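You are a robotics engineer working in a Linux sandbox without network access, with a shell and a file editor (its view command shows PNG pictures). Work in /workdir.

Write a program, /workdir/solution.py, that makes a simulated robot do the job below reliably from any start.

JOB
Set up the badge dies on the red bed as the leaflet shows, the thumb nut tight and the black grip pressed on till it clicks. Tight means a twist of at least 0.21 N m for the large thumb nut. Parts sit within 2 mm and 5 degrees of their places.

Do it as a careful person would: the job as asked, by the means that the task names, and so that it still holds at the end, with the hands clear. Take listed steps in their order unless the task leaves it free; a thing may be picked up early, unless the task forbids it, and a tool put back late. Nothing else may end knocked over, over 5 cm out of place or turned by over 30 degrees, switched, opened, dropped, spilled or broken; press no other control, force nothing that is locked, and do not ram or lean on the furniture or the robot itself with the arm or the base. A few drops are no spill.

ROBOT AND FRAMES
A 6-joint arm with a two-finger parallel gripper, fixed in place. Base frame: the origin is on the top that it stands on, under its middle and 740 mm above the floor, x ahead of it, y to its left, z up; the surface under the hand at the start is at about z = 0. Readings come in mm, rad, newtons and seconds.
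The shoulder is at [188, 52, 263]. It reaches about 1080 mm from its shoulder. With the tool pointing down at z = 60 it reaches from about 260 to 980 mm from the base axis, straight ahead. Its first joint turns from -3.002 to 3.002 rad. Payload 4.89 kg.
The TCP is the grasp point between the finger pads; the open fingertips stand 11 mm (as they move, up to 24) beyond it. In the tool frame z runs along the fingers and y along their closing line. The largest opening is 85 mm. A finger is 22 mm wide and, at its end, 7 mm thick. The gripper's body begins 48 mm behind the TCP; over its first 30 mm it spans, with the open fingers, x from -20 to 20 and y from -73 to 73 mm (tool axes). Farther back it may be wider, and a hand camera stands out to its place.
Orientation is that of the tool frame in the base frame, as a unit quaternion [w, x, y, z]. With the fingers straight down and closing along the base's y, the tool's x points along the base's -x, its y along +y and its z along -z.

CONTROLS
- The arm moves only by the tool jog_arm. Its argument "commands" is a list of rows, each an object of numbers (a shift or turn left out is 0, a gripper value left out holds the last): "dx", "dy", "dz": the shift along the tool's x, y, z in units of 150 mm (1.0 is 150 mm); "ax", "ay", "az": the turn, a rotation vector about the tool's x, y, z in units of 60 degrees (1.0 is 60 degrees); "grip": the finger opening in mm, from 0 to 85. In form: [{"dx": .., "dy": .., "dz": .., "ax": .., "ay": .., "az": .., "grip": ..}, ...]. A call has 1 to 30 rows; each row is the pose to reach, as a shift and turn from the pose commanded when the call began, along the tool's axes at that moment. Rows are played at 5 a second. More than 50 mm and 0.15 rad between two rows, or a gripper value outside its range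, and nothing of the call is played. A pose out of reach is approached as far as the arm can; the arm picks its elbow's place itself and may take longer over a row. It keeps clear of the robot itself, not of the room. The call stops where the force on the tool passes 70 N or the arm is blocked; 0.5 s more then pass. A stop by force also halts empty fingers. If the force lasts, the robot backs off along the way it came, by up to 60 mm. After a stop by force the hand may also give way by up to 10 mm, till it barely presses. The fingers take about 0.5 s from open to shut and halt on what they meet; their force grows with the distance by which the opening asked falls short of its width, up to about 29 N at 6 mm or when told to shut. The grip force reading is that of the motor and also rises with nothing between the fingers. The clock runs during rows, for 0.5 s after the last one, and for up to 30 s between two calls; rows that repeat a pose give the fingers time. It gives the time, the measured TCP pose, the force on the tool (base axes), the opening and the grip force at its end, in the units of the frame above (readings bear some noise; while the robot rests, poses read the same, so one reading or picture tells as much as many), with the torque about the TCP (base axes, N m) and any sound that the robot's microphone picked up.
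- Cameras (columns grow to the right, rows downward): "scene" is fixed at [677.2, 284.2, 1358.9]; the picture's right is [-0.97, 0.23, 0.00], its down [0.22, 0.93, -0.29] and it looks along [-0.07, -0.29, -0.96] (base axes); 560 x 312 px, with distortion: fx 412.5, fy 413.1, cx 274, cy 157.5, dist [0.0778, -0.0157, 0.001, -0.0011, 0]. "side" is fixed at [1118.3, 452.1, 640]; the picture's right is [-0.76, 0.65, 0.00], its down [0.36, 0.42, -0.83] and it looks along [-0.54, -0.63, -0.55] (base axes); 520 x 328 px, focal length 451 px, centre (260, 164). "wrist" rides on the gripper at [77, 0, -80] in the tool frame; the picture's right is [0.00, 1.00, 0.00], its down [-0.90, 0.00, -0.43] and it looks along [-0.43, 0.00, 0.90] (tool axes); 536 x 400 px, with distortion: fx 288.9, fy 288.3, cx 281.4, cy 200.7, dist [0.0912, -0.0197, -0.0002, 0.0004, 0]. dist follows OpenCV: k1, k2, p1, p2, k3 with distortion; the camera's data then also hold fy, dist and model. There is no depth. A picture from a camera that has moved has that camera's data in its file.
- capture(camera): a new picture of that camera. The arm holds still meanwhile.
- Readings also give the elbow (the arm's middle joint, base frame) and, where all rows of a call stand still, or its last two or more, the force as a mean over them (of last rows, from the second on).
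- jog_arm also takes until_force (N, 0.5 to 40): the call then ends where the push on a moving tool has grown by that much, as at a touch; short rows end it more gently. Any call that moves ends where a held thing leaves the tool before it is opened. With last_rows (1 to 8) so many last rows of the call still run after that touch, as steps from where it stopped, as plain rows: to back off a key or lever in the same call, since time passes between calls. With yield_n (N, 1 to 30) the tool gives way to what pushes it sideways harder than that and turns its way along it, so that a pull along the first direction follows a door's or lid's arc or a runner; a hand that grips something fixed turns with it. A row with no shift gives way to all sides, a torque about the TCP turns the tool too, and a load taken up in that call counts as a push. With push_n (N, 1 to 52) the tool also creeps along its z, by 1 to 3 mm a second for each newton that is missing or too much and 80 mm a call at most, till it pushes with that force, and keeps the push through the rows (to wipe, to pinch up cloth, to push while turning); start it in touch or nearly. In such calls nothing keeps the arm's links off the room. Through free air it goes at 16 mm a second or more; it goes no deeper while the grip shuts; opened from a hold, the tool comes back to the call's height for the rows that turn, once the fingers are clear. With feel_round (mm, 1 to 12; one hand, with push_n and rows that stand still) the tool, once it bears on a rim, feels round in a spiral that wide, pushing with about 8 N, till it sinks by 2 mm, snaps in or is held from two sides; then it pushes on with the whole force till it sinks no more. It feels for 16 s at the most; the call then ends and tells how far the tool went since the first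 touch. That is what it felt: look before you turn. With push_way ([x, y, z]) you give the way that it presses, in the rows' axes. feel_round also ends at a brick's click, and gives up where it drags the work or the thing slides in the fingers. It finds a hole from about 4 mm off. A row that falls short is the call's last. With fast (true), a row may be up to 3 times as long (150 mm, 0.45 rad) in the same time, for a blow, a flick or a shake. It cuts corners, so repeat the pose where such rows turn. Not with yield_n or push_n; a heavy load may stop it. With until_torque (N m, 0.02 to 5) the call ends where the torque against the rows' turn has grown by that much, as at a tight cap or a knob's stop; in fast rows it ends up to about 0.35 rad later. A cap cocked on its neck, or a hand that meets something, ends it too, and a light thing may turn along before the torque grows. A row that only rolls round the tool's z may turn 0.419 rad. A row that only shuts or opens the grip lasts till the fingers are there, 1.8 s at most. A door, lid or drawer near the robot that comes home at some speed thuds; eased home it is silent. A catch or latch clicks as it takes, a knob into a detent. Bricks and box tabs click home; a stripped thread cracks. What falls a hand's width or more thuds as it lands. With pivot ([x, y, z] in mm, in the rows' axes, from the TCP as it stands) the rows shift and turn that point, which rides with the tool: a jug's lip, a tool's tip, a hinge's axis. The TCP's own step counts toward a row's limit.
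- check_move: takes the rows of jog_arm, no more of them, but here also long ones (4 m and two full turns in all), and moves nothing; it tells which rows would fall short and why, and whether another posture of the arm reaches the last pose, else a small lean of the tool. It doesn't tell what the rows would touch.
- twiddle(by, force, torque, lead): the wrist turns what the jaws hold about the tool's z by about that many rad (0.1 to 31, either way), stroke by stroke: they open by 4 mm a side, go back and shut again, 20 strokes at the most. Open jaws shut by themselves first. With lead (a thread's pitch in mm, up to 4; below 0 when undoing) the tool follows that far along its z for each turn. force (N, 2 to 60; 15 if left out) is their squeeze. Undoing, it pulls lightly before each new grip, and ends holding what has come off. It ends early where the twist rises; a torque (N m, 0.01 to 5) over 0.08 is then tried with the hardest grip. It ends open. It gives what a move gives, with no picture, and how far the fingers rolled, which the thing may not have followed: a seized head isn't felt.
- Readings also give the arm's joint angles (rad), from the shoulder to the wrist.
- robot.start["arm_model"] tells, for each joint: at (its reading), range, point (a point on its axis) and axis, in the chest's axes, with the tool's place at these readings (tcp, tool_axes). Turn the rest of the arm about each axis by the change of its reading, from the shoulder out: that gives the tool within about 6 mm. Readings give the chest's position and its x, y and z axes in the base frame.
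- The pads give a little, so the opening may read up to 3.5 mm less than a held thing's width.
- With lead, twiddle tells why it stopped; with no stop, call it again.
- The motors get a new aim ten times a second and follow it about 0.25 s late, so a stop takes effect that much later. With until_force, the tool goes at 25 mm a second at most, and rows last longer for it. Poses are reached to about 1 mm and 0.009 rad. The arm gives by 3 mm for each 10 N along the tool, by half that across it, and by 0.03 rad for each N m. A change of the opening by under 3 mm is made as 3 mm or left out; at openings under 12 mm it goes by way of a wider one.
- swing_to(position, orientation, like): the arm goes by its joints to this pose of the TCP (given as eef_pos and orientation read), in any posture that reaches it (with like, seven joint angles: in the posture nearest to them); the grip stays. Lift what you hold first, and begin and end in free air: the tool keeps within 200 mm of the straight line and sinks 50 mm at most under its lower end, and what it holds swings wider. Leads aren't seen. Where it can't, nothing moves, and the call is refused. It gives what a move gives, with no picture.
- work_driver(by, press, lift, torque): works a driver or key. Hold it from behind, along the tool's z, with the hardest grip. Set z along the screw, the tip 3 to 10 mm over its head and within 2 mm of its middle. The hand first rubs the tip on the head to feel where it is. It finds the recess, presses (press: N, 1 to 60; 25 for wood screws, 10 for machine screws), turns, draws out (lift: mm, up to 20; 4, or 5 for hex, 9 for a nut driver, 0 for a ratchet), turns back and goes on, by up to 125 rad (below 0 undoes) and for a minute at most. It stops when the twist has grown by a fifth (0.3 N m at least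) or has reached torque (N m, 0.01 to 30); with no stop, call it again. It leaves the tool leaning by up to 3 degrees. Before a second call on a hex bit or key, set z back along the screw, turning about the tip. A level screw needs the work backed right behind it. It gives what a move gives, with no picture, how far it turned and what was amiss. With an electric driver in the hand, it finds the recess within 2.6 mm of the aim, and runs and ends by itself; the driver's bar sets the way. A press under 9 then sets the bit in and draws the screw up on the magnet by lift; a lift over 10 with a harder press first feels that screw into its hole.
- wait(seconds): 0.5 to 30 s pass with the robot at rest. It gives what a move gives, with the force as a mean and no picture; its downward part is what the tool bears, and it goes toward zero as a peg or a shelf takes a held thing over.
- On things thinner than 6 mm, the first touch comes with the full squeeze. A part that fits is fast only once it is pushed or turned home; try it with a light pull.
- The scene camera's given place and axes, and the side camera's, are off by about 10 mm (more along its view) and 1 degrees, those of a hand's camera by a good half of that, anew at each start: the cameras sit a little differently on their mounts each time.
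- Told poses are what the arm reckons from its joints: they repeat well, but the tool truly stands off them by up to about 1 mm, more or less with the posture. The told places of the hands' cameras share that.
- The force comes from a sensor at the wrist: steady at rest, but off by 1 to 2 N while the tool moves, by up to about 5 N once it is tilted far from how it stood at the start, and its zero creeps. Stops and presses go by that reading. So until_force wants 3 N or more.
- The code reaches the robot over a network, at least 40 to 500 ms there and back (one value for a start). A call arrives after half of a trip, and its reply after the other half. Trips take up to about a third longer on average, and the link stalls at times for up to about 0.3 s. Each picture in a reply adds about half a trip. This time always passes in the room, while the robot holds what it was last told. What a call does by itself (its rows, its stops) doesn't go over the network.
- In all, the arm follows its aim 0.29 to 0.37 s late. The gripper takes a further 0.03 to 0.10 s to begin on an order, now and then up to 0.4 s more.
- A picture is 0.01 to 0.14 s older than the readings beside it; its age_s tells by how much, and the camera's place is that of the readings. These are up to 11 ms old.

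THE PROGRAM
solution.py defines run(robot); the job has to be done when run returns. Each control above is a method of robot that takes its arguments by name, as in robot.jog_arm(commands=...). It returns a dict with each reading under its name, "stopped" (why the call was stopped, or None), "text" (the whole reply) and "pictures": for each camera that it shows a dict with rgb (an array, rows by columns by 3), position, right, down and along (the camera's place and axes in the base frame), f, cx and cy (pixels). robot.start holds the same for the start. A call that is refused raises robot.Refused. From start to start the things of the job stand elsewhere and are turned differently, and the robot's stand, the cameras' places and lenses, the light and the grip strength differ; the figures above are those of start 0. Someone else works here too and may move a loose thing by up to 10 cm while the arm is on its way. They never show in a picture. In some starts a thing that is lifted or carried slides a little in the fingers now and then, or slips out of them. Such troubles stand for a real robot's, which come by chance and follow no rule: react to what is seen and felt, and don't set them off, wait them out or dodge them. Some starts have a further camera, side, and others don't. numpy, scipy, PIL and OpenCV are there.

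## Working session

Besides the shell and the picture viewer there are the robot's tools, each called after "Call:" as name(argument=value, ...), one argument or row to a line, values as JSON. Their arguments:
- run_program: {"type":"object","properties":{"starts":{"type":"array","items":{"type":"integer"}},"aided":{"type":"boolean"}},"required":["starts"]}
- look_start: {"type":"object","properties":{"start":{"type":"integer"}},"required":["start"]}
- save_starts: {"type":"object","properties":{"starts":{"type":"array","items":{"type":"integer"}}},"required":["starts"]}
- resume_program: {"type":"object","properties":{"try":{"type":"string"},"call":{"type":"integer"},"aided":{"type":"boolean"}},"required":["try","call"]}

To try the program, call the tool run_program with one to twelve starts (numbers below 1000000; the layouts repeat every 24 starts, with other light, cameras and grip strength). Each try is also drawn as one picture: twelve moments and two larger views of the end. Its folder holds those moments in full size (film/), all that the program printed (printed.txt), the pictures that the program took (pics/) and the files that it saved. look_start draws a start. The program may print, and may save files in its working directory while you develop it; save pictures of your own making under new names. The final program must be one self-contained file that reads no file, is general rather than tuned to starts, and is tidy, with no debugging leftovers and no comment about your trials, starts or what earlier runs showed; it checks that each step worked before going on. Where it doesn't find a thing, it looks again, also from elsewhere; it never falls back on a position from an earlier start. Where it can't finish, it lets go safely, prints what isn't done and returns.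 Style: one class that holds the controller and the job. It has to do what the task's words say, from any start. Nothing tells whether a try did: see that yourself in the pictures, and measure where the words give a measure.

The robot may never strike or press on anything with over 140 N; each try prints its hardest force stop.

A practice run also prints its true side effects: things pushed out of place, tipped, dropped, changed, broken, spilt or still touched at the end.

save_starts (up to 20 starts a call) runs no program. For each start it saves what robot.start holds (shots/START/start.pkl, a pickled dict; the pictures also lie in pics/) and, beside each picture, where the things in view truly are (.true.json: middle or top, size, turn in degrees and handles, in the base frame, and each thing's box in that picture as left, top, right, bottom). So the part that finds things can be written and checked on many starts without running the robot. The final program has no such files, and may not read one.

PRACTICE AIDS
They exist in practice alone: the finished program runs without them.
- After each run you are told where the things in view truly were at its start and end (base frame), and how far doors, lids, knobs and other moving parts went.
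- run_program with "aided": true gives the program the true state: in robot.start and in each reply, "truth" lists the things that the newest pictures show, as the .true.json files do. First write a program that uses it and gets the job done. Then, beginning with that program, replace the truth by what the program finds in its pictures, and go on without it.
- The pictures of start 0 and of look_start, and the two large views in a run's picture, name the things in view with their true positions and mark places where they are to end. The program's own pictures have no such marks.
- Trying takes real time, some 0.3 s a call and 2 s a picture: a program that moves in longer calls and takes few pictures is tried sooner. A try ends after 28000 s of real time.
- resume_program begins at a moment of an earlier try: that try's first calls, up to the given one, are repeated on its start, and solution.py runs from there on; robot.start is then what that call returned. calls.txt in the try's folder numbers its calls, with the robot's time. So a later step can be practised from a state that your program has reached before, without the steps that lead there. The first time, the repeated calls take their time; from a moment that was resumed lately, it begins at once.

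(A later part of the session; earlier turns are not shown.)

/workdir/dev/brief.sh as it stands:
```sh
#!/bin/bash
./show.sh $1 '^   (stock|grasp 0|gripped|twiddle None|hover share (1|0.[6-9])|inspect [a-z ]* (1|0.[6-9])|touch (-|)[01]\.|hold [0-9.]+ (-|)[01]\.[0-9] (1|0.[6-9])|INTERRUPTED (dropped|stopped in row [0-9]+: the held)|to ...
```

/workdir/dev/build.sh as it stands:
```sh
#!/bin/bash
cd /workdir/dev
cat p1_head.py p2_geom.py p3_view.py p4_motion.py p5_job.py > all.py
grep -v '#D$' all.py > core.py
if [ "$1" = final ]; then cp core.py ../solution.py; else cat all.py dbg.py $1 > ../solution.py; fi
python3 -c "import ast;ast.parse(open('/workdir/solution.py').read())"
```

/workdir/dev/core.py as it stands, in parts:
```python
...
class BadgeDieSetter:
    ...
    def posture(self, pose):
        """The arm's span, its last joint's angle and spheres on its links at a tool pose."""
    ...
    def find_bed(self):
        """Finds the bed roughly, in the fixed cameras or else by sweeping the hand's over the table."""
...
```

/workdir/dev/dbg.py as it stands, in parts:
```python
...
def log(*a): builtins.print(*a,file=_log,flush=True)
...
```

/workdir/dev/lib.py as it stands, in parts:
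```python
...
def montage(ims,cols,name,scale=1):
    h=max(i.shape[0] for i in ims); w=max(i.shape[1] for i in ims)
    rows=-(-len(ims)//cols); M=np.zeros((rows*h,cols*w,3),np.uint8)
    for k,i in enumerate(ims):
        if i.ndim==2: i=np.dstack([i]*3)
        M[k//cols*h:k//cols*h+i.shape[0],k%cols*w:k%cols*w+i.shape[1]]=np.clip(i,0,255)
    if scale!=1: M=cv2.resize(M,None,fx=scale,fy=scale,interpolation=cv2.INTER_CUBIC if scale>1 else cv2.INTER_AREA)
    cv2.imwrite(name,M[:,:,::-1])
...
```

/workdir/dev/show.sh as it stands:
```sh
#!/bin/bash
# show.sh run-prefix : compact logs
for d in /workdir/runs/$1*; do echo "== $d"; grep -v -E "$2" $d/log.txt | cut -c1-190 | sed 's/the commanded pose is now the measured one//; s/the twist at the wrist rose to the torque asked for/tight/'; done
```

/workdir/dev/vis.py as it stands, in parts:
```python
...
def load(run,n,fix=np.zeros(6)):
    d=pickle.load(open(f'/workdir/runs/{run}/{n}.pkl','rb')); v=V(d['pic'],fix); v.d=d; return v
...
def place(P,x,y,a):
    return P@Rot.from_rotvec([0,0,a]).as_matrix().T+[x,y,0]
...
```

Call:
run_program(
  starts=[49,50,53,71,56,61,52,54,55,57,58,59],
  aided=true,
)

```text
start 49: the program ran to its end; ended at 553 s after 251 calls; force stops 1, the hardest at 70 N; side effects: none; picture: runs/022_start49/film.png
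truly, at the start (base frame, mm): die plate middle [519.0, -380.0, 12.0], turned -15.0 degrees; nylon collar middle [806.0, -172.0, 6.0], turned 33.0 degrees; flat die middle [246.0, -287.0, 13.0], turned 112.0 degrees; blue die ring middle [714.0, -388.0, 8.0], turned 83.0 degrees; cupped die middle [914.0, -231.0, 13.0], turned 115.0 degrees; green die ring middle [324.0, -287.0, 8.0], turned -6.0 degrees; large thumb nut middle [803.0, -92.0, 8.0], turned 171.0 degrees; plate grip middle [250.0, -352.0, 13.0], turned 37.0 degrees
truly, at the end (base frame, mm): die plate middle [538.0, -261.0, 28.0], turned 177.0 degrees; nylon collar middle [551.0, -262.0, 34.0], turned -34.0 degrees; flat die middle [616.0, -266.0, 41.0], turned 113.0 degrees; blue die ring middle [615.0, -267.0, 42.0], turned 79.0 degrees; cupped die middle [488.0, -259.0, 41.0], turned 115.0 degrees; green die ring middle [488.0, -258.0, 42.0], turned -91.0 degrees; large thumb nut middle [552.0, -262.0, 47.0], turned 129.0 degrees; plate grip middle [444.0, -256.0, 41.0], turned 37.0 degrees; leaflet middle [427.0, -567.0, 133.0], turned 176.0 degrees

start 50: the program ran to its end; ended at 474 s after 199 calls; force stops 0; side effects: none; picture: runs/022_start50/film.png
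truly, at the start (base frame, mm): die plate middle [456.0, -323.0, 12.0], turned 164.0 degrees; nylon collar middle [880.0, -224.0, 6.0], turned -169.0 degrees; flat die middle [234.0, -240.0, 13.0], turned 118.0 degrees; blue die ring middle [706.0, -286.0, 8.0], turned -104.0 degrees; cupped die middle [704.0, -160.0, 13.0], turned 30.0 degrees; green die ring middle [268.0, -338.0, 8.0], turned 75.0 degrees; large thumb nut middle [773.0, -364.0, 8.0], turned -72.0 degrees; plate grip middle [342.0, -126.0, 13.0], turned 164.0 degrees; leaflet middle [470.0, -511.0, 133.0], turned -180.0 degrees; paint bottle middle [-51.0, -516.0, 47.0], turned -157.0 degrees; bead tube middle [-17.0, -398.0, 37.0], turned 159.0 degrees
truly, at the end (base frame, mm): die plate middle [548.0, -194.0, 28.0], turned 177.0 degrees; nylon collar middle [562.0, -194.0, 34.0], turned -169.0 degrees; flat die middle [626.0, -199.0, 41.0], turned 148.0 degrees; blue die ring middle [625.0, -199.0, 42.0], turned -105.0 degrees; cupped die middle [498.0, -191.0, 41.0], turned 15.0 degrees; green die ring middle [498.0, -191.0, 42.0], turned 74.0 degrees; large thumb nut middle [562.0, -195.0, 47.0], turned -113.0 degrees; plate grip middle [454.0, -188.0, 41.0], turned 164.0 degrees; leaflet middle [470.0, -511.0, 133.0], turned -180.0 degrees

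start 53: the program ran to its end; ended at 428 s after 195 calls; force stops 0; side effects: none; picture: runs/022_start53/film.png
truly, at the start (base frame, mm): die plate middle [624.0, -15.0, 12.0], turned -12.0 degrees; nylon collar middle [353.0, -137.0, 6.0], turned 106.0 degrees; flat die middle [882.0, -68.0, 13.0], turned -19.0 degrees; blue die ring middle [546.0, -274.0, 8.0], turned 133.0 degrees; cupped die middle [467.0, 26.0, 13.0], turned -11.0 degrees; green die ring middle [767.0, -266.0, 8.0], turned 0.0 degrees; large thumb nut middle [388.0, -300.0, 8.0], turned -42.0 degrees; plate grip middle [809.0, 15.0, 13.0], turned -161.0 degrees; leaflet middle [684.0, 198.0, 133.0], turned 5.0 degrees
truly, at the end (base frame, mm): die plate middle [584.0, -126.0, 28.0], turned 2.0 degrees; nylon collar middle [570.0, -126.0, 33.0], turned 106.0 degrees; flat die middle [505.0, -129.0, 41.0], turned -19.0 degrees; blue die ring middle [505.0, -129.0, 42.0], turned 134.0 degrees; cupped die middle [634.0, -124.0, 41.0], turned -41.0 degrees; green die ring middle [634.0, -124.0, 42.0], turned 0.0 degrees; large thumb nut middle [570.0, -126.0, 46.0], turned -82.0 degrees; plate grip middle [678.0, -123.0, 41.0], turned -161.0 degrees; leaflet middle [684.0, 198.0, 133.0], turned 5.0 degrees

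start 71: the program ran to its end; ended at 468 s after 195 calls; force stops 0; side effects: none; picture: runs/022_start71/film.png
truly, at the start (base frame, mm): die plate middle [673.0, -249.0, 12.0], turned -145.0 degrees; nylon collar middle [808.0, -188.0, 6.0], turned 3.0 degrees; flat die middle [173.0, -290.0, 13.0], turned -148.0 degrees; blue die ring middle [708.0, 41.0, 8.0], turned -72.0 degrees; cupped die middle [942.0, -107.0, 13.0], turned 99.0 degrees; green die ring middle [455.0, -310.0, 8.0], turned 85.0 degrees; large thumb nut middle [865.0, -299.0, 8.0], turned 171.0 degrees; plate grip middle [333.0, -289.0, 13.0], turned -58.0 degrees; leaflet middle [599.0, -492.0, 133.0], turned -175.0 degrees
truly, at the end (base frame, mm): die plate middle [555.0, -181.0, 28.0], turned -173.0 degrees; nylon collar middle [569.0, -179.0, 33.0], turned 3.0 degrees; flat die middle [632.0, -172.0, 41.0], turned -179.0 degrees; blue die ring middle [632.0, -172.0, 42.0], turned -71.0 degrees; cupped die middle [505.0, -187.0, 41.0], turned 100.0 degrees; green die ring middle [505.0, -187.0, 42.0], turned 84.0 degrees; large thumb nut middle [569.0, -180.0, 46.0], turned 132.0 degrees; plate grip middle [462.0, -193.0, 41.0], turned -58.0 degrees; leaflet middle [599.0, -492.0, 133.0], turned -175.0 degrees

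start 56: the program ran to its end; ended at 492 s after 191 calls; force stops 1, the hardest at 70 N; side effects: none; picture: runs/022_start56/film.png
truly, at the start (base frame, mm): die plate middle [439.0, -81.0, 12.0], turned -160.0 degrees; nylon collar middle [642.0, -246.0, 6.0], turned 64.0 degrees; flat die middle [296.0, -195.0, 13.0], turned 136.0 degrees; blue die ring middle [779.0, -20.0, 8.0], turned 89.0 degrees; cupped die middle [688.0, -178.0, 13.0], turned 124.0 degrees; green die ring middle [380.0, -275.0, 8.0], turned -114.0 degrees; large thumb nut middle [560.0, -253.0, 8.0], turned -6.0 degrees; plate grip middle [476.0, -291.0, 13.0], turned 115.0 degrees; leaflet middle [600.0, -484.0, 133.0], turned -173.0 degrees
truly, at the end (base frame, mm): die plate middle [507.0, -181.0, 28.0], turned -173.0 degrees; nylon collar middle [522.0, -180.0, 34.0], turned 80.0 degrees; flat die middle [584.0, -172.0, 41.0], turned 106.0 degrees; blue die ring middle [584.0, -173.0, 42.0], turned 89.0 degrees; cupped die middle [457.0, -187.0, 41.0], turned 124.0 degrees; green die ring middle [457.0, -186.0, 42.0], turned -114.0 degrees; large thumb nut middle [522.0, -180.0, 47.0], turned 30.0 degrees; plate grip middle [414.0, -192.0, 41.0], turned 115.0 degrees; leaflet middle [600.0, -484.0, 133.0], turned -173.0 degrees

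start 61: the program ran to its end; ended at 506 s after 239 calls; force stops 0; side effects: none; picture: runs/022_start61/film.png
truly, at the start (base frame, mm): die plate middle [498.0, -247.0, 12.0], turned -20.0 degrees; nylon collar middle [622.0, -37.0, 6.0], turned -19.0 degrees; flat die middle [303.0, -182.0, 13.0], turned -126.0 degrees; blue die ring middle [700.0, -242.0, 8.0], turned 2.0 degrees; cupped die middle [844.0, -104.0, 13.0], turned -173.0 degrees; green die ring middle [413.0, 11.0, 8.0], turned 26.0 degrees; large thumb nut middle [767.0, -9.0, 8.0], turned 172.0 degrees; plate grip middle [269.0, -26.0, 13.0], turned 56.0 degrees
truly, at the end (base frame, mm): die plate middle [580.0, -131.0, 28.0], turned -173.0 degrees; nylon collar middle [594.0, -130.0, 34.0], turned -19.0 degrees; flat die middle [658.0, -122.0, 41.0], turned -129.0 degrees; blue die ring middle [658.0, -123.0, 42.0], turned 2.0 degrees; cupped die middle [531.0, -137.0, 41.0], turned -173.0 degrees; green die ring middle [530.0, -137.0, 42.0], turned 24.0 degrees; large thumb nut middle [595.0, -129.0, 47.0], turned 132.0 degrees; plate grip middle [487.0, -142.0, 41.0], turned 57.0 degrees; leaflet middle [659.0, -447.0, 133.0], turned -175.0 degrees

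start 52: the program ran to its end; ended at 549 s after 230 calls; force stops 0; side effects: none; picture: runs/022_start52/film.png
truly, at the start (base frame, mm): die plate middle [483.0, -293.0, 12.0], turned 156.0 degrees; nylon collar middle [754.0, -100.0, 6.0], turned 83.0 degrees; flat die middle [307.0, -296.0, 13.0], turned 78.0 degrees; blue die ring middle [959.0, -245.0, 8.0], turned -154.0 degrees; cupped die middle [790.0, -193.0, 13.0], turned 84.0 degrees; green die ring middle [488.0, -28.0, 8.0], turned 43.0 degrees; large thumb nut middle [893.0, -120.0, 8.0], turned 27.0 degrees; plate grip middle [200.0, -270.0, 13.0], turned -58.0 degrees; leaflet middle [565.0, -483.0, 133.0], turned -175.0 degrees
truly, at the end (base frame, mm): die plate middle [547.0, -174.0, 28.0], turned -179.0 degrees; nylon collar middle [561.0, -174.0, 34.0], turned 82.0 degrees; flat die middle [625.0, -173.0, 41.0], turned 79.0 degrees; blue die ring middle [626.0, -173.0, 42.0], turned -155.0 degrees; cupped die middle [497.0, -174.0, 41.0], turned 84.0 degrees; green die ring middle [496.0, -174.0, 42.0], turned 37.0 degrees; large thumb nut middle [561.0, -174.0, 47.0], turned -14.0 degrees; plate grip middle [453.0, -175.0, 41.0], turned -29.0 degrees; leaflet middle [565.0, -483.0, 133.0], turned -175.0 degrees

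start 54: the program ran to its end; ended at 12 s after 8 calls; force stops 0; side effects: none; picture: runs/022_start54/film.png
truly, at the start (base frame, mm): die plate middle [286.0, -721.0, 12.0], turned -99.0 degrees; nylon collar middle [18.0, -381.0, 6.0], turned -154.0 degrees; flat die middle [189.0, -829.0, 13.0], turned -88.0 degrees; blue die ring middle [366.0, -281.0, 8.0], turned 156.0 degrees; cupped die middle [273.0, -391.0, 13.0], turned -14.0 degrees; green die ring middle [106.0, -514.0, 8.0], turned 108.0 degrees; large thumb nut middle [269.0, -287.0, 8.0], turned 33.0 degrees; plate grip middle [49.0, -756.0, 13.0], turned -136.0 degrees
truly, at the end (base frame, mm): die plate middle [286.0, -721.0, 12.0], turned -99.0 degrees; nylon collar middle [18.0, -381.0, 6.0], turned -154.0 degrees; flat die middle [189.0, -829.0, 13.0], turned -88.0 degrees; blue die ring middle [366.0, -281.0, 8.0], turned 156.0 degrees; cupped die middle [273.0, -391.0, 13.0], turned -14.0 degrees; green die ring middle [106.0, -514.0, 8.0], turned 108.0 degrees; large thumb nut middle [269.0, -287.0, 8.0], turned 33.0 degrees; plate grip middle [49.0, -756.0, 13.0], turned -136.0 degrees
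Stopped: the red bed was not found. Not done: plate, nylon collar, thumb nut, flat die, cupped die, blue ring, green ring, black grip.

start 55: the program ran to its end; ended at 573 s after 258 calls; force stops 0; side effects: none; picture: runs/022_start55/film.png
truly, at the start (base frame, mm): die plate middle [493.0, -336.0, 12.0], turned 167.0 degrees; nylon collar middle [671.0, -105.0, 6.0], turned 111.0 degrees; flat die middle [286.0, -392.0, 13.0], turned 131.0 degrees; blue die ring middle [781.0, -281.0, 8.0], turned -91.0 degrees; cupped die middle [847.0, -474.0, 13.0], turned -153.0 degrees; green die ring middle [247.0, -159.0, 8.0], turned -146.0 degrees; large thumb nut middle [660.0, -350.0, 8.0], turned 106.0 degrees; plate grip middle [485.0, -70.0, 13.0], turned 46.0 degrees; paint bottle middle [-52.0, -588.0, 47.0], turned -152.0 degrees; bead tube middle [-29.0, -468.0, 37.0], turned 164.0 degrees
truly, at the end (base frame, mm): die plate middle [516.0, -214.0, 28.0], turned -178.0 degrees; nylon collar middle [530.0, -213.0, 33.0], turned 110.0 degrees; flat die middle [594.0, -212.0, 41.0], turned 131.0 degrees; blue die ring middle [595.0, -212.0, 42.0], turned -91.0 degrees; cupped die middle [466.0, -216.0, 41.0], turned -67.0 degrees; green die ring middle [466.0, -215.0, 42.0], turned -132.0 degrees; large thumb nut middle [530.0, -214.0, 46.0], turned 64.0 degrees; plate grip middle [422.0, -217.0, 41.0], turned 46.0 degrees; leaflet middle [577.0, -545.0, 133.0], turned -178.0 degrees

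start 57: the program ran to its end; ended at 703 s after 271 calls; force stops 0; side effects: none; picture: runs/022_start57/film.png
truly, at the start (base frame, mm): die plate middle [646.0, -270.0, 12.0], turned -151.0 degrees; nylon collar middle [894.0, -174.0, 6.0], turned -68.0 degrees; flat die middle [323.0, -189.0, 13.0], turned 172.0 degrees; blue die ring middle [765.0, -142.0, 8.0], turned -97.0 degrees; cupped die middle [898.0, -290.0, 13.0], turned -24.0 degrees; green die ring middle [447.0, -296.0, 8.0], turned -61.0 degrees; large thumb nut middle [1019.0, -44.0, 8.0], turned 10.0 degrees; plate grip middle [345.0, -31.0, 13.0], turned 145.0 degrees; leaflet middle [642.0, -453.0, 133.0], turned -174.0 degrees
truly, at the end (base frame, mm): die plate middle [576.0, -153.0, 28.0], turned -175.0 degrees; nylon collar middle [589.0, -151.0, 34.0], turned -68.0 degrees; flat die middle [654.0, -145.0, 41.0], turned 173.0 degrees; blue die ring middle [654.0, -146.0, 42.0], turned -97.0 degrees; cupped die middle [526.0, -158.0, 41.0], turned -24.0 degrees; green die ring middle [525.0, -158.0, 42.0], turned -62.0 degrees; large thumb nut middle [590.0, -151.0, 47.0], turned -33.0 degrees; plate grip middle [482.0, -162.0, 41.0], turned 145.0 degrees; leaflet middle [642.0, -453.0, 133.0], turned -174.0 degrees

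start 58: the program ran to its end; ended at 762 s after 303 calls; force stops 0; side effects: none; picture: runs/022_start58/film.png
truly, at the start (base frame, mm): die plate middle [639.0, -138.0, 12.0], turned 157.0 degrees; nylon collar middle [688.0, -347.0, 6.0], turned -163.0 degrees; flat die middle [187.0, -428.0, 13.0], turned 120.0 degrees; blue die ring middle [903.0, -224.0, 8.0], turned -3.0 degrees; cupped die middle [935.0, -385.0, 13.0], turned -136.0 degrees; green die ring middle [414.0, -353.0, 8.0], turned 104.0 degrees; large thumb nut middle [799.0, -311.0, 8.0], turned -164.0 degrees; plate grip middle [331.0, -374.0, 13.0], turned 130.0 degrees; leaflet middle [627.0, -561.0, 133.0], turned 179.0 degrees
truly, at the end (base frame, mm): die plate middle [546.0, -283.0, 28.0], turned 176.0 degrees; nylon collar middle [560.0, -285.0, 33.0], turned -163.0 degrees; flat die middle [624.0, -288.0, 41.0], turned 120.0 degrees; blue die ring middle [624.0, -288.0, 42.0], turned 10.0 degrees; cupped die middle [497.0, -280.0, 41.0], turned -135.0 degrees; green die ring middle [497.0, -280.0, 42.0], turned 102.0 degrees; large thumb nut middle [560.0, -284.0, 46.0], turned 154.0 degrees; plate grip middle [452.0, -277.0, 41.0], turned 124.0 degrees; leaflet middle [627.0, -561.0, 133.0], turned 179.0 degrees

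start 59: the program ran to its end; ended at 484 s after 210 calls; force stops 0; side effects: none; picture: runs/022_start59/film.png
truly, at the start (base frame, mm): die plate middle [360.0, -115.0, 12.0], turned 38.0 degrees; nylon collar middle [581.0, -107.0, 6.0], turned 130.0 degrees; flat die middle [252.0, -267.0, 13.0], turned 21.0 degrees; blue die ring middle [738.0, -319.0, 8.0], turned -96.0 degrees; cupped die middle [762.0, -156.0, 13.0], turned -169.0 degrees; green die ring middle [640.0, -350.0, 8.0], turned -143.0 degrees; large thumb nut middle [930.0, -255.0, 8.0], turned 145.0 degrees; plate grip middle [302.0, -331.0, 13.0], turned 32.0 degrees; leaflet middle [539.0, -514.0, 133.0], turned 178.0 degrees
truly, at the end (base frame, mm): die plate middle [553.0, -208.0, 28.0], turned 179.0 degrees; nylon collar middle [566.0, -209.0, 34.0], turned 130.0 degrees; flat die middle [631.0, -209.0, 41.0], turned 6.0 degrees; blue die ring middle [631.0, -209.0, 42.0], turned -96.0 degrees; cupped die middle [503.0, -208.0, 41.0], turned -169.0 degrees; green die ring middle [503.0, -208.0, 42.0], turned -142.0 degrees; large thumb nut middle [567.0, -209.0, 47.0], turned 111.0 degrees; plate grip middle [459.0, -207.0, 41.0], turned 33.0 degrees; leaflet middle [539.0, -514.0, 133.0], turned 178.0 degrees
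```

```bash
cd /workdir/dev && ./brief.sh 022 '|ways|fallen (spot|fit)'
```

```text
== /workdir/runs/022_start49
plate
   [30] jog_arm [] stopped in row 5: the held thing left the tool [520.0, -370.8, 62.0] 0.0
   found [ 518.9 -383.4    6.6] 0 T[519, -384, 12] y-16 t0
nylon collar
   [72] jog_arm [] stopped in row 18: the held thing left the tool [584.3, -189.0, 62.4] 0.0
   found [ 607.9 -190.     6.1] 0 T[608, -191, 6] y41 t0
thumb nut
   twiddle tight -0.1
flat die
   [140] jog_arm [] stopped in row 1: the force on the tool passed its limit at 70 N (the readings are from after the stop) [246.1, -286.0, 31.4] 34.7
cupped die
blue ring
   inspect blue ring 0.59 [-0.24 -0.21  0.31] [-1.4 -0.1 -0. ] T[615, -267, 42] y79 t0
green ring
   [205] jog_arm [] stopped in row 18: the held thing left the tool [482.5, -341.1, 61.1] 8.4
   set down 0.0 [ 374. -351.    0.] -0.0 -1.4
black grip
DONE
calls 251 pictures 79 cpu 19 time 552.6
== /workdir/runs/022_start50
plate
nylon collar
thumb nut
   twiddle tight -1.4
flat die
   grasp 7.6 tilt 0.15 opening 49.6
   set down 0.2 [ 355. -268.    0.] 0.15 -0.4
cupped die
blue ring
green ring
black grip
DONE
calls 199 pictures 62 cpu 10 time 474.0
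== /workdir/runs/022_start52
plate
nylon collar
thumb nut
   twiddle tight -0.2
flat die
cupped die
blue ring
   grasp 7.5 tilt 0.15 opening 62.5
   set down 0.0 [ 774. -204.    0.] 0.15 -0.0
green ring
black grip
   grasp 7.5 tilt 0.15 opening 36.8
   set down 0.2 [ 354. -279.    0.] 0.15 -0.2
DONE
calls 230 pictures 69 cpu 12 time 548.5
== /workdir/runs/022_start53
plate
nylon collar
thumb nut
   twiddle tight 1.9
flat die
cupped die
blue ring
green ring
black grip
DONE
calls 195 pictures 60 cpu 10 time 427.7
== /workdir/runs/022_start54
   SKIPPED the arm fell short [ 191.9 -582.2    0. ]
   SKIPPED the arm fell short [ 179.9 -552.2    0. ]
   SKIPPED the arm fell short [-184.80262054 -492.76535353    0.        ]
   SKIPPED the arm fell short [ 190.06042534 -534.57651864    0.        ]
   SKIPPED the arm fell short [-444.57820039 -219.29300611    0.        ]
FAILED the red bed was not found
calls 8 pictures 0 cpu 1 time 12.3
== /workdir/runs/022_start55
plate
nylon collar
thumb nut
   twiddle tight -1.3
flat die
cupped die
   grasp 10.6 tilt -0.3 opening 49.6
   ROUTE 12 14 [ 849. -469.   33.] [ 641. -329.   70.]
   [117] jog_arm [] stopped in row 10: the held thing left the tool [796.6, -387.2, 69.0] 0.0
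   found [ 820.2 -432.1   14.8] 2 T[819, -433, 13] y-150 t0
   [140] jog_arm [] stopped in row 21: the held thing left the tool [572.0, -336.9, 67.5] 0.0
   found [ 611.2 -352.5   14. ] 1 T[611, -352, 13] y-67 t0
blue ring
green ring
   grasp 9.0 tilt 0.3 opening 62.5
   set down 0.1 [ 339. -289.    0.] 0.29 -0.2
black grip
DONE
calls 258 pictures 78 cpu 17 time 572.5
== /workdir/runs/022_start56
plate
nylon collar
thumb nut
   twiddle tight -1.6
flat die
   [91] jog_arm [] stopped in row 1: the force on the tool passed its limit at 70 N (the readings are from after the stop) [296.3, -195.5, 33.6] 34.4
   hold 34.4 -2.3 1.03 1.0 T[575, -89, 52] y106 t0 off[-0.2  0.2  2.6]
cupped die
blue ring
green ring
black grip
DONE
calls 191 pictures 59 cpu 10 time 491.5
== /workdir/runs/022_start57
plate
nylon collar
thumb nut
   grasp 9.0 tilt 0.3 opening 44.4
   set down 0.0 [848. -92.   0.] 0.3 -0.0
   [87] jog_arm [] stopped in row 5: the held thing left the tool [828.4, -86.3, 62.6] 0.0
   found [848.7 -92.9   7.9] 1 T[848, -93, 8] y9 t0
   twiddle tight -2.2
flat die
cupped die
blue ring
green ring
black grip
   grasp 7.5 tilt -0.15 opening 36.8
   INVERTED 0.75
   found [345.  -31.3  13.4] 0 T[345, -31, 13] y145 t0
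   grasp 7.5 tilt -0.15 opening 36.8
   INVERTED 0.71
   found [344.8 -31.7  13.3] 0 T[345, -31, 13] y145 t0
   grasp 7.5 tilt -0.15 opening 36.8
   set down 0.0 [458. -62.   0.] -0.15 -0.1
DONE
calls 271 pictures 87 cpu 19 time 702.7
== /workdir/runs/022_start58
plate
   hover share 0.02 0.51 [ 638.7 -138.5    0.9] T[545, -141, 12] y158 t0
   INVERTED 0.44
   found [ 544.5 -141.2    7.1] 0 T[545, -141, 12] y158 t0
nylon collar
thumb nut
   twiddle tight 0.0
flat die
cupped die
   grasp 9.0 tilt 0.3 opening 49.6
   set down 0.0 [ 758. -344.    0.] 0.3 -0.1
blue ring
   [182] jog_arm [] stopped in row 5: the held thing left the tool [888.9, -222.8, 61.1] 0.0
   found [ 903.2 -225.1    7.3] 0 T[904, -225, 8] y-2 t0
   [207] jog_arm [] stopped in row 17: the held thing left the tool [699.3, -209.4, 62.0] 0.0
   found [ 745.2 -213.3    7.5] 1 T[746, -213, 8] y10 t0
green ring
black grip
   hold 21.7 -4.5 0.87 0.89 T[457, -349, 46] y120 t1 off[-10.1  -0.2  -3.1]
   touch 19.2 [-0.7, 0.4, -0.9] [ 0.1 -0.3 19.2]
   [274] jog_arm [] stopped in row 7: it sank and bears again, or is held from two sides [451.7, -280.6, 71.8] 21.7
   push 10 {'feel_round': 4} [ 451.7 -280.6   71.8] [-0.6, -0.1, -0.4] stopped in row 7: it sank and bears again, or is held from two sides;  None
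   set down 0.0 [ 368. -329.    0.] -0.0 9.6
DONE
calls 303 pictures 96 cpu 25 time 761.8
== /workdir/runs/022_start59
plate
nylon collar
thumb nut
   twiddle tight 0.4
flat die
cupped die
blue ring
green ring
black grip
DONE
calls 210 pictures 59 cpu 9 time 483.6
== /workdir/runs/022_start61
plate
   touch 29.3 [0.6, 0.4, -3.6] [-0.2  0.1 29.2]
   [37] jog_arm [] stopped in row 7: it sank and bears again, or is held from two sides [579.6, -131.8, 41.6] 46.0
   push 10 {'feel_round': 4} [ 579.6 -131.8   41.6] [0.8, 0.3, -2.9] stopped in row 7: it sank and bears again, or is held from two sides;  None
nylon collar
thumb nut
   twiddle tight 0.1
flat die
   grasp 7.5 tilt -0.15 opening 49.6
   hover share 0.09 0.47 [ 303.7 -181.9   -0.3] T[248, -240, 13] y-129 t0
   grasp 7.5 tilt -0.15 opening 49.6
   set down 0.0 [ 373. -251.    0.] -0.15 -0.3
cupped die
blue ring
green ring
black grip
   grasp 10.5 tilt -0.45 opening 36.8
   set down 0.0 [463. -41.   0.] -0.45 -0.0
DONE
calls 239 pictures 68 cpu 13 time 505.7
== /workdir/runs/022_start71
plate
   grasp 2.9 tilt 0 opening 54.1
nylon collar
thumb nut
   twiddle tight -1.8
flat die
   grasp 1.1 tilt 0 opening 49.6
cupped die
blue ring
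green ring
   touch 4.1 [-0.6, 0.6, -0.1] [0.1 0.5 4.1]
   [164] jog_arm [] stopped in row 7: it sank and bears again, or is held from two sides [505.6, -187.4, 59.1] 46.9
   push 10 {'feel_round': 4} [ 505.6 -187.4   59.1] [0.4, -1.0, 0.8] stopped in row 7: it sank and bears again, or is held from two sides;  None
black grip
DONE
calls 195 pictures 59 cpu 9 time 468.1
```

View /workdir/runs/022_start54/film.png

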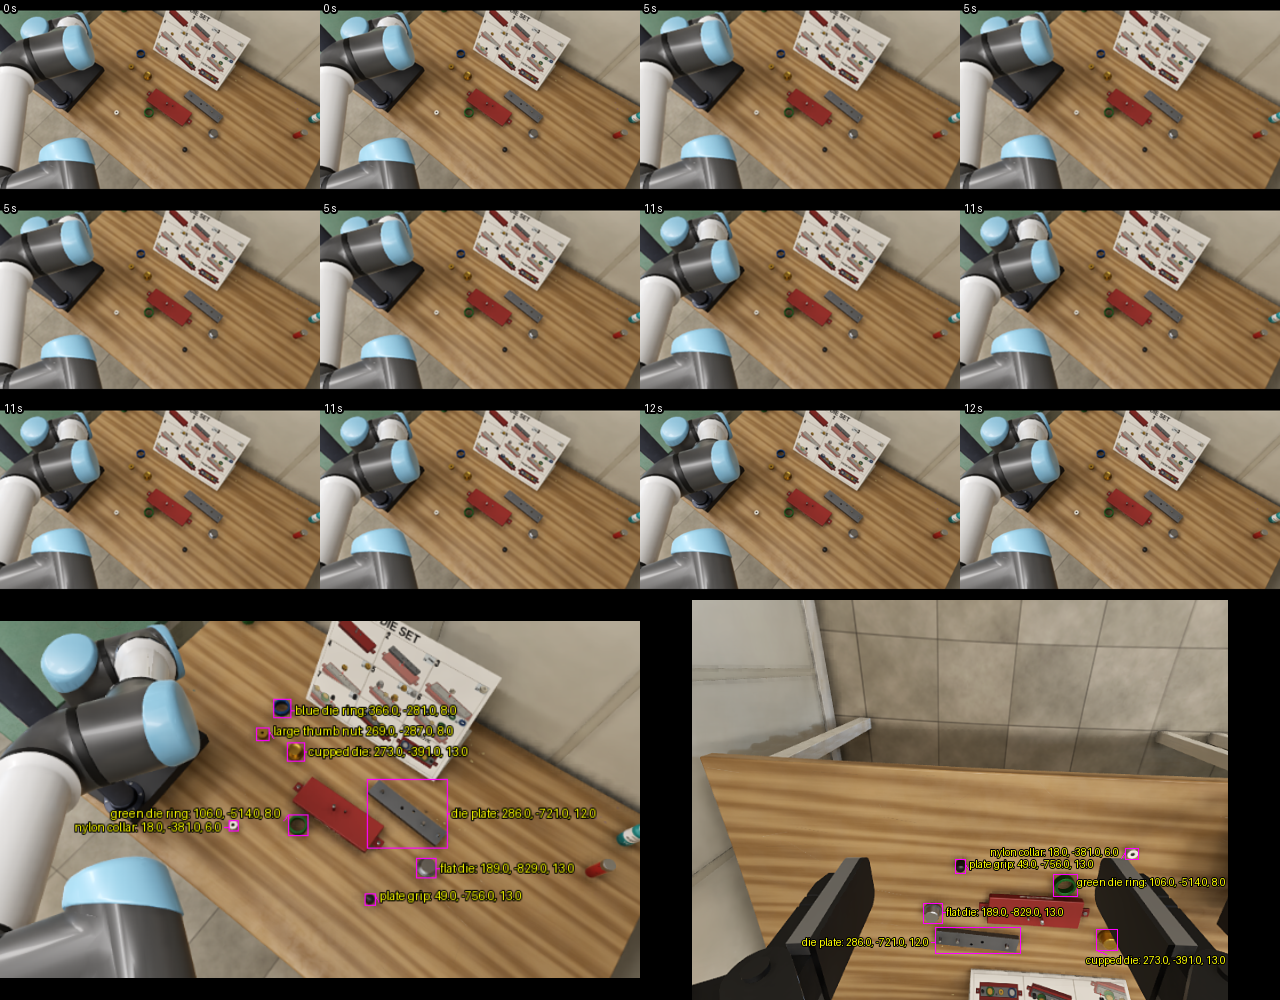

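```bash
cd /workdir/runs/022_start54; ls; cut -c1-600 calls.txt; cd /workdir; python3 - <<'E'
import pickle,numpy as np
for n in range(24):
    s=pickle.load(open(f'/workdir/shots/{n}/start.pkl','rb')); print(n,s['eef_pos'],s['orientation'],s['joint angles'],s['chest position'])
E
```

```text
calls.txt
film
film.png
log.txt
pics
printed.txt
solution.py
1 1.9 s jog_arm
2 3.8 s jog_arm
3 5.3 s jog_arm
4 6.7 s jog_arm
5 8.2 s jog_arm
6 9.6 s jog_arm
7 11.0 s jog_arm
8 12.3 s jog_arm
0 [355.7, -376.9, 284.9] [-0.001, 0.0, 1.0, 0.0] [-1.189, 0.007, 0.0, 1.988, 1.993, 1.571, -1.189] [0.1, -0.3, 263.0]
1 [374.1, -297.7, 261.0] [0.0, 0.0, 1.0, 0.0] [-1.073, -0.082, 0.0, 2.142, 2.058, 1.571, -1.072] [0.0, -0.3, 262.9]
2 [354.7, -493.7, 323.7] [0.0, 0.0, 1.0, 0.0] [-1.267, 0.199, 0.0, 1.667, 1.866, 1.571, -1.267] [0.0, -0.0, 263.2]
3 [309.5, -500.2, 332.9] [0.0, 0.0, 1.0, 0.0] [-1.351, 0.155, 0.0, 1.695, 1.85, 1.571, -1.349] [0.2, -0.3, 262.9]
4 [497.6, 69.4, 311.4] [0.0, 0.001, 1.0, 0.001] [-0.15, -0.11, 0.0, 2.025, 1.913, 1.571, -0.148] [0.0, 0.1, 263.0]
5 [582.6, 198.9, 336.5] [0.001, 0.0, 1.0, 0.0] [0.122, 0.152, 0.0, 1.688, 1.843, 1.571, 0.12] [0.2, -0.0, 263.0]
6 [-24.4, -566.3, 353.8] [0.0, 0.0, 1.0, 0.0] [-1.955, 0.175, 0.0, 1.616, 1.791, 1.571, -1.955] [-0.1, 0.0, 263.0]
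7 [178.6, -424.7, 317.1] [0.0, 0.001, 1.0, 0.0] [-1.607, -0.12, 0.0, 2.018, 1.897, 1.571, -1.606] [-0.1, 0.1, 262.9]
8 [242.8, -440.1, 274.0] [0.0, 0.001, 1.0, 0.0] [-1.461, 0.012, 0.0, 2.012, 2.026, 1.571, -1.461] [0.1, -0.0, 262.9]
9 [600.0, 108.4, 329.7] [-0.001, 0.0, 1.0, 0.002] [-0.052, 0.14, 0.0, 1.723, 1.859, 1.567, -0.051] [-0.1, 1.6, 263.1]
10 [359.0, -269.9, 343.7] [0.001, 0.001, 1.0, 0.0] [-1.073, -0.244, 0.0, 2.046, 1.803, 1.571, -1.072] [0.0, -0.7, 263.1]
11 [514.9, -70.0, 273.2] [0.0, 0.001, 1.0, 0.0] [-0.449, -0.028, 0.0, 2.054, 2.026, 1.571, -0.447] [-0.1, -0.1, 263.0]
12 [419.0, -328.1, 303.2] [0.0, 0.001, 1.0, 0.0] [-1.019, 0.005, 0.0, 1.937, 1.943, 1.571, -1.018] [-0.1, -0.0, 262.9]
13 [529.1, 157.7, 347.9] [0.001, 0.001, 1.0, 0.0] [0.051, -0.007, 0.0, 1.833, 1.826, 1.571, 0.052] [-0.0, -0.1, 263.0]
14 [359.0, -350.2, 293.8] [0.0, 0.0, 1.0, 0.0] [-1.159, -0.049, 0.0, 2.018, 1.967, 1.571, -1.159] [0.1, 0.0, 263.0]
15 [484.5, 38.3, 261.2] [0.0, 0.0, 1.0, 0.0] [-0.229, -0.099, 0.0, 2.155, 2.056, 1.571, -0.229] [0.0, -0.2, 263.1]
16 [442.7, -255.0, 269.3] [0.0, 0.001, 1.0, 0.0] [-0.883, -0.023, 0.0, 2.061, 2.039, 1.571, -0.883] [-0.1, 0.0, 262.7]
17 [241.7, -517.8, 361.3] [-0.001, 0.0, 1.0, 0.0] [-1.48, 0.115, 0.0, 1.667, 1.782, 1.573, -1.478] [0.1, 0.1, 262.9]
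18 [500.9, -211.2, 287.6] [0.0, 0.001, 1.0, 0.0] [-0.726, 0.028, 0.0, 1.958, 1.986, 1.571, -0.724] [-0.1, 1.3, 263.1]
19 [301.7, -451.5, 271.8] [0.001, -0.001, 1.0, -0.001] [-1.346, 0.098, 0.0, 1.929, 2.028, 1.569, -1.346] [-0.2, -0.0, 262.9]
20 [533.0, -107.3, 322.7] [0.0, 0.001, 1.0, 0.0] [-0.503, -0.014, 0.0, 1.906, 1.892, 1.571, -0.501] [-0.1, 0.0, 263.0]
21 [588.5, -210.7, 302.2] [0.0, 0.002, 1.0, 0.0] [-0.616, 0.202, 0.0, 1.721, 1.923, 1.571, -0.613] [-0.8, -0.2, 263.0]
22 [329.2, -325.4, 335.5] [-0.001, 0.0, 1.0, 0.0] [-1.203, -0.183, 0.0, 2.021, 1.838, 1.573, -1.203] [0.1, 0.1, 263.1]
23 [378.5, -346.6, 333.7] [0.0, 0.002, 1.0, 0.0] [-1.117, -0.058, 0.0, 1.918, 1.859, 1.571, -1.114] [-0.1, 0.1, 262.9]
```

Call:
save_starts(
  starts=[54,30,78],
)

```text
shots/54: start.pkl, pics/000_scene.true.json, pics/000_wrist.true.json, pics/000_side.true.json
shots/30: start.pkl, pics/000_scene.true.json, pics/000_wrist.true.json, pics/000_side.true.json
shots/78: start.pkl, pics/000_scene.true.json, pics/000_wrist.true.json, pics/000_side.true.json
```

```bash
cd /workdir; python3 - <<'E'
import pickle,numpy as np
for n in (6,30,54,78):
    s=pickle.load(open(f'/workdir/shots/{n}/start.pkl','rb')); print(n,s['eef_pos'],s['orientation'],s['joint angles'],s['chest position'],s['elbow']); print(s['arm_model'])
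E
cd dev; python3 - <<'E'
from lib import *
ims=[]
for n in (6,54):
    s=pickle.load(open(f'/workdir/shots/{n}/start.pkl','rb')); ims+=[s['pictures'][k]['rgb'] for k in ('scene','side','wrist')]
montage(ims,3,'a.png')
E
```

```text
6 [-24.4, -566.3, 353.8] [0.0, 0.0, 1.0, 0.0] [-1.955, 0.175, 0.0, 1.616, 1.791, 1.571, -1.955] [-0.1, 0.0, 263.0] [39.2, -71.0, 682.0]
{'at': [-1.95529, 0.17471, 0.0, 1.61583, 1.79088, 1.56992, -1.95547], 'range': [[-2.96706, 2.96706], [-1.65806, 1.95477], [0.0, 0.0], [0.03491, 2.86234], [-1.15192, 4.76475], [-2.96706, 2.96706], [-3.05433, 3.05433]], 'point': [[60.0, 0.0, 0.0], [187.9, -51.8, 0.0], [187.9, -51.8, 0.0], [38.8, -71.1, 418.6], [-104.7, -425.8, 333.1], [13.0, -473.4, 333.1], [-24.4, -566.1, 233.1]], 'axis': [[0.0, 0.0, 1.0], [0.927, -0.375, 0.0], [0.0, 0.0, 0.0], [0.927, -0.375, 0.0], [-0.927, 0.375, 0.0], [0.375, 0.927, -0.0002], [0.0007, -0.0005, -1.0]], 'slides': [False, False, False, False, False, False, False], 'tcp': [-24.3, -566.2, 91.0], 'tool_axes': [[-1.0, -0.0002, -0.0007], [-0.0002, 1.0, -0.0005], [0.0007, -0.0005, -1.0]]}
30 [77.7, -427.1, 291.1] [0.001, 0.001, 1.0, 0.0] [-1.85, -0.133, 0.0, 2.098, 1.967, 1.569, -1.848] [-0.0, 0.3, 263.1] [82.1, 52.0, 684.0]
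{'at': [-1.84953, -0.13195, 0.0, 2.09841, 1.96664, 1.56923, -1.84848], 'range': [[-2.96706, 2.96706], [-1.65806, 1.95477], [0.0, 0.0], [0.03491, 2.86234], [-1.15192, 4.76475], [-2.96706, 2.96706], [-3.05433, 3.05433]], 'point': [[60.0, 0.0, 0.0], [192.7, -38.0, 0.0], [192.7, -38.0, 0.0], [82.1, 51.8, 421.3], [-17.4, -295.9, 270.3], [104.7, -330.9, 270.3], [77.3, -427.1, 170.3]], 'axis': [[0.0, 0.0, 1.0], [0.9614, -0.2752, 0.0], [0.0, 0.0, 0.0], [0.9614, -0.2752, 0.0], [-0.9614, 0.2752, 0.0], [0.2752, 0.9614, -0.0003], [0.0015, -0.0007, -1.0]], 'slides': [False, False, False, False, False, False, False], 'tcp': [77.5, -427.2, 28.3], 'tool_axes': [[-1.0, 0.0011, -0.0015], [0.0011, 1.0, -0.0007], [0.0015, -0.0007, -1.0]]}
54 [-296.3, -717.2, 443.1] [0.0, 0.0, 1.0, 0.0] [-2.201, 0.88, 0.0, 0.295, 1.175, 1.571, -2.201] [-0.1, -0.2, 263.1] [-126.9, -269.0, 534.1]
{'at': [-2.20016, 0.88, 0.0, 0.29496, 1.1753, 1.57062, -2.20034], 'range': [[-2.96706, 2.96706], [-1.65806, 1.95477], [0.0, 0.0], [0.03491, 2.86234], [-1.15192, 4.76475], [-2.96706, 2.96706], [-3.05433, 3.05433]], 'point': [[60.0, 0.0, 0.0], [171.6, -81.2, 0.0], [171.6, -81.2, 0.0], [-127.2, -268.9, 270.8], [-340.1, -561.3, 422.0], [-237.4, -636.1, 422.0], [-296.3, -716.9, 322.0]], 'axis': [[0.0, 0.0, 1.0], [0.8084, -0.5887, 0.0], [0.0, 0.0, 0.0], [0.8084, -0.5887, 0.0], [-0.8084, 0.5887, 0.0], [0.5887, 0.8084, -0.0004], [-0.0001, -0.0004, -1.0]], 'slides': [False, False, False, False, False, False, False], 'tcp': [-296.3, -717.0, 180.0], 'tool_axes': [[-1.0, -0.0001, 0.0001], [-0.0001, 1.0, -0.0004], [-0.0001, -0.0004, -1.0]]}
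78 [426.1, -176.1, 266.7] [0.001, 0.001, 1.0, 0.0] [-0.785, -0.161, 0.0, 2.19, 2.032, 1.569, -0.784] [0.0, -0.0, 263.1] [17.1, 53.1, 683.0]
{'at': [-0.7854, -0.16074, 0.0, 2.19109, 2.03087, 1.56957, -0.78418], 'range': [[-2.96706, 2.96706], [-1.65806, 1.95477], [0.0, 0.0], [0.03491, 2.86234], [-1.15192, 4.76475], [-2.96706, 2.96706], [-3.05433, 3.05433]], 'point': [[60.0, 0.0, 0.0], [157.6, 97.6, 0.0], [157.6, 97.6, 0.0], [16.9, 53.0, 419.6], [265.3, -195.4, 245.7], [355.1, -105.6, 245.7], [425.9, -176.2, 145.7]], 'axis': [[0.0, 0.0, 1.0], [0.7071, 0.7071, 0.0], [0.0, 0.0, 0.0], [0.7071, 0.7071, 0.0], [-0.7071, -0.7071, 0.0], [-0.7071, 0.7071, -0.0004], [0.0011, 0.0005, -1.0]], 'slides': [False, False, False, False, False, False, False], 'tcp': [426.1, -176.2, 3.7], 'tool_axes': [[-1.0, 0.0013, -0.0011], [0.0013, 1.0, 0.0005], [0.0011, 0.0005, -1.0]]}
```

View /workdir/dev/a.png

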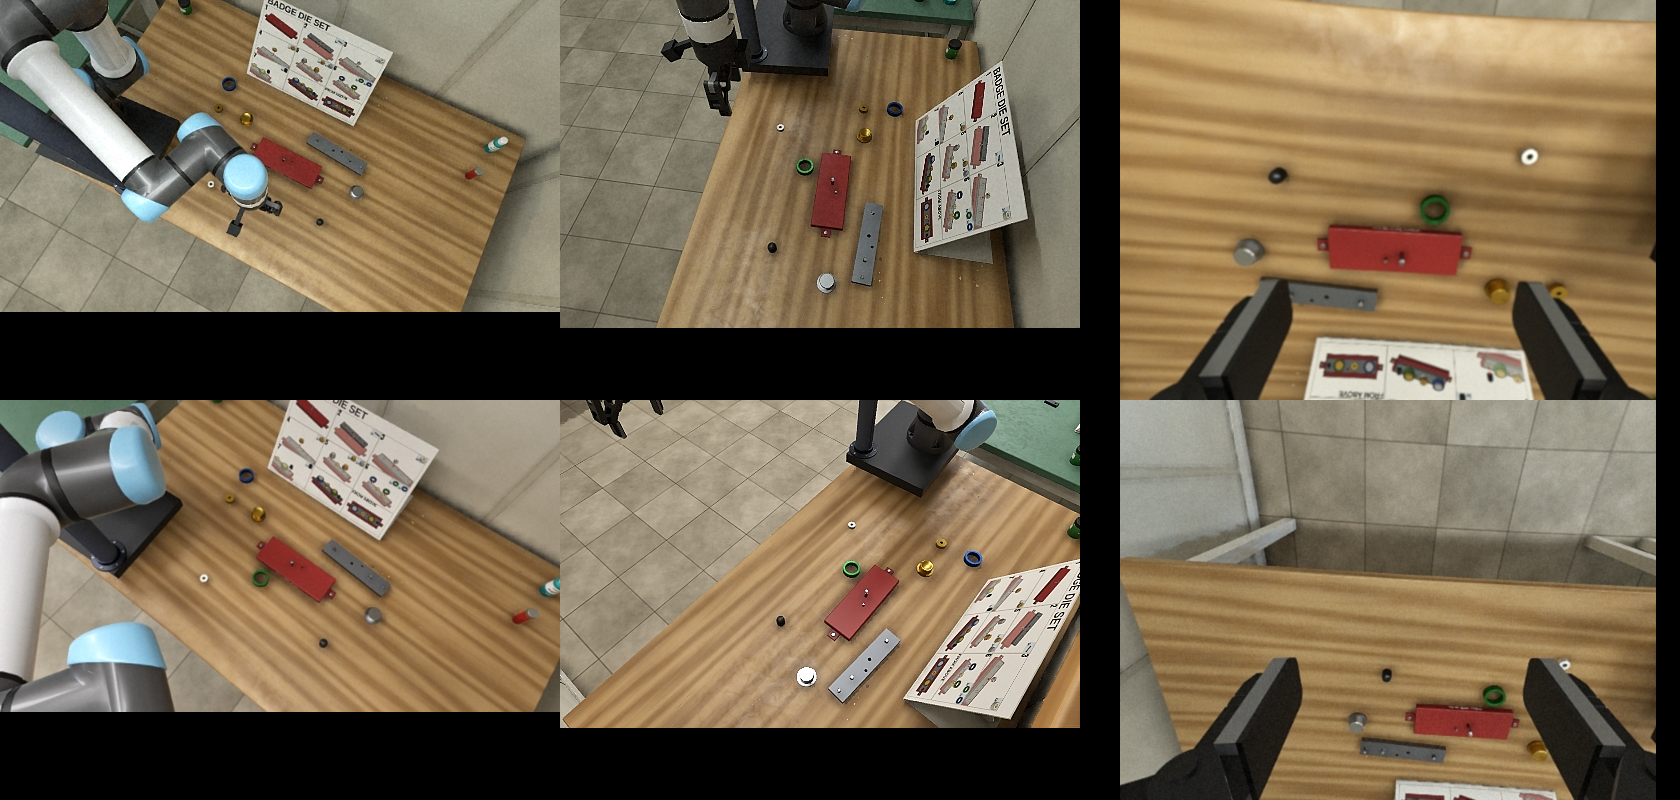

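```bash
cd /workdir/dev && cat > x2.py <<'E'
class T(BadgeDieSetter):
    def note(s,r):
        log(r['text'][:900].replace('\n',' | ')); return super().note(r)
    def rows(s,poses,grip=None):
        log('ROWS',[(p.place.round().tolist(),round(p.yaw,2),round(p.tilt,2),round(s.posture(p).span)) for p in poses[:8]]); return super().rows(poses,grip)
    def run(s): s.find_bed()
JOB=T
E
./build.sh x2.py
```

```text
(no output)
```

Call:
run_program(
  starts=[54],
  aided=true,
)

```text
start 54: the program ran to its end; ended at 10 s after 6 calls; force stops 0; side effects: none; picture: runs/024_start54/film.png
truly, at the start (base frame, mm): die plate middle [286.0, -721.0, 12.0], turned -99.0 degrees; nylon collar middle [18.0, -381.0, 6.0], turned -154.0 degrees; flat die middle [189.0, -829.0, 13.0], turned -88.0 degrees; blue die ring middle [366.0, -281.0, 8.0], turned 156.0 degrees; cupped die middle [273.0, -391.0, 13.0], turned -14.0 degrees; green die ring middle [106.0, -514.0, 8.0], turned 108.0 degrees; large thumb nut middle [269.0, -287.0, 8.0], turned 33.0 degrees; plate grip middle [49.0, -756.0, 13.0], turned -136.0 degrees
truly, at the end (base frame, mm): die plate middle [286.0, -721.0, 12.0], turned -99.0 degrees; nylon collar middle [18.0, -381.0, 6.0], turned -154.0 degrees; flat die middle [189.0, -829.0, 13.0], turned -88.0 degrees; blue die ring middle [366.0, -281.0, 8.0], turned 156.0 degrees; cupped die middle [273.0, -391.0, 13.0], turned -14.0 degrees; green die ring middle [106.0, -514.0, 8.0], turned 108.0 degrees; large thumb nut middle [269.0, -287.0, 8.0], turned 33.0 degrees; plate grip middle [49.0, -756.0, 13.0], turned -136.0 degrees
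FAILED the red bed was not found
```

Call:
save_starts(
  starts=[100,101,102,103,104,105,106,107,108,109,110,111,112,113,114,115,116,117,118,119],
)

```text
shots/100: start.pkl, pics/000_scene.true.json, pics/000_wrist.true.json, pics/000_side.true.json
shots/101: start.pkl, pics/000_scene.true.json, pics/000_wrist.true.json, pics/000_side.true.json
shots/102: start.pkl, pics/000_scene.true.json, pics/000_wrist.true.json, pics/000_side.true.json
shots/103: start.pkl, pics/000_scene.true.json, pics/000_wrist.true.json, pics/000_side.true.json
shots/104: start.pkl, pics/000_scene.true.json, pics/000_wrist.true.json, pics/000_side.true.json
shots/105: start.pkl, pics/000_scene.true.json, pics/000_wrist.true.json, pics/000_side.true.json
shots/106: start.pkl, pics/000_scene.true.json, pics/000_wrist.true.json, pics/000_side.true.json
shots/107: start.pkl, pics/000_scene.true.json, pics/000_wrist.true.json, pics/000_side.true.json
shots/108: start.pkl, pics/000_scene.true.json, pics/000_wrist.true.json, pics/000_side.true.json
shots/109: start.pkl, pics/000_scene.true.json, pics/000_wrist.true.json, pics/000_side.true.json
shots/110: start.pkl, pics/000_scene.true.json, pics/000_wrist.true.json, pics/000_side.true.json
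shots/111: start.pkl, pics/000_scene.true.json, pics/000_wrist.true.json, pics/000_side.true.json
shots/112: start.pkl, pics/000_scene.true.json, pics/000_wrist.true.json, pics/000_side.true.json
shots/113: start.pkl, pics/000_scene.true.json, pics/000_wrist.true.json, pics/000_side.true.json
shots/114: start.pkl, pics/000_scene.true.json, pics/000_wrist.true.json, pics/000_side.true.json
shots/115: start.pkl, pics/000_scene.true.json, pics/000_wrist.true.json, pics/000_side.true.json
shots/116: start.pkl, pics/000_scene.true.json, pics/000_wrist.true.json, pics/000_side.true.json
shots/117: start.pkl, pics/000_scene.true.json, pics/000_wrist.true.json, pics/000_side.true.json
shots/118: start.pkl, pics/000_scene.true.json, pics/000_wrist.true.json, pics/000_side.true.json
shots/119: start.pkl, pics/000_scene.true.json, pics/000_wrist.true.json, pics/000_side.true.json
```

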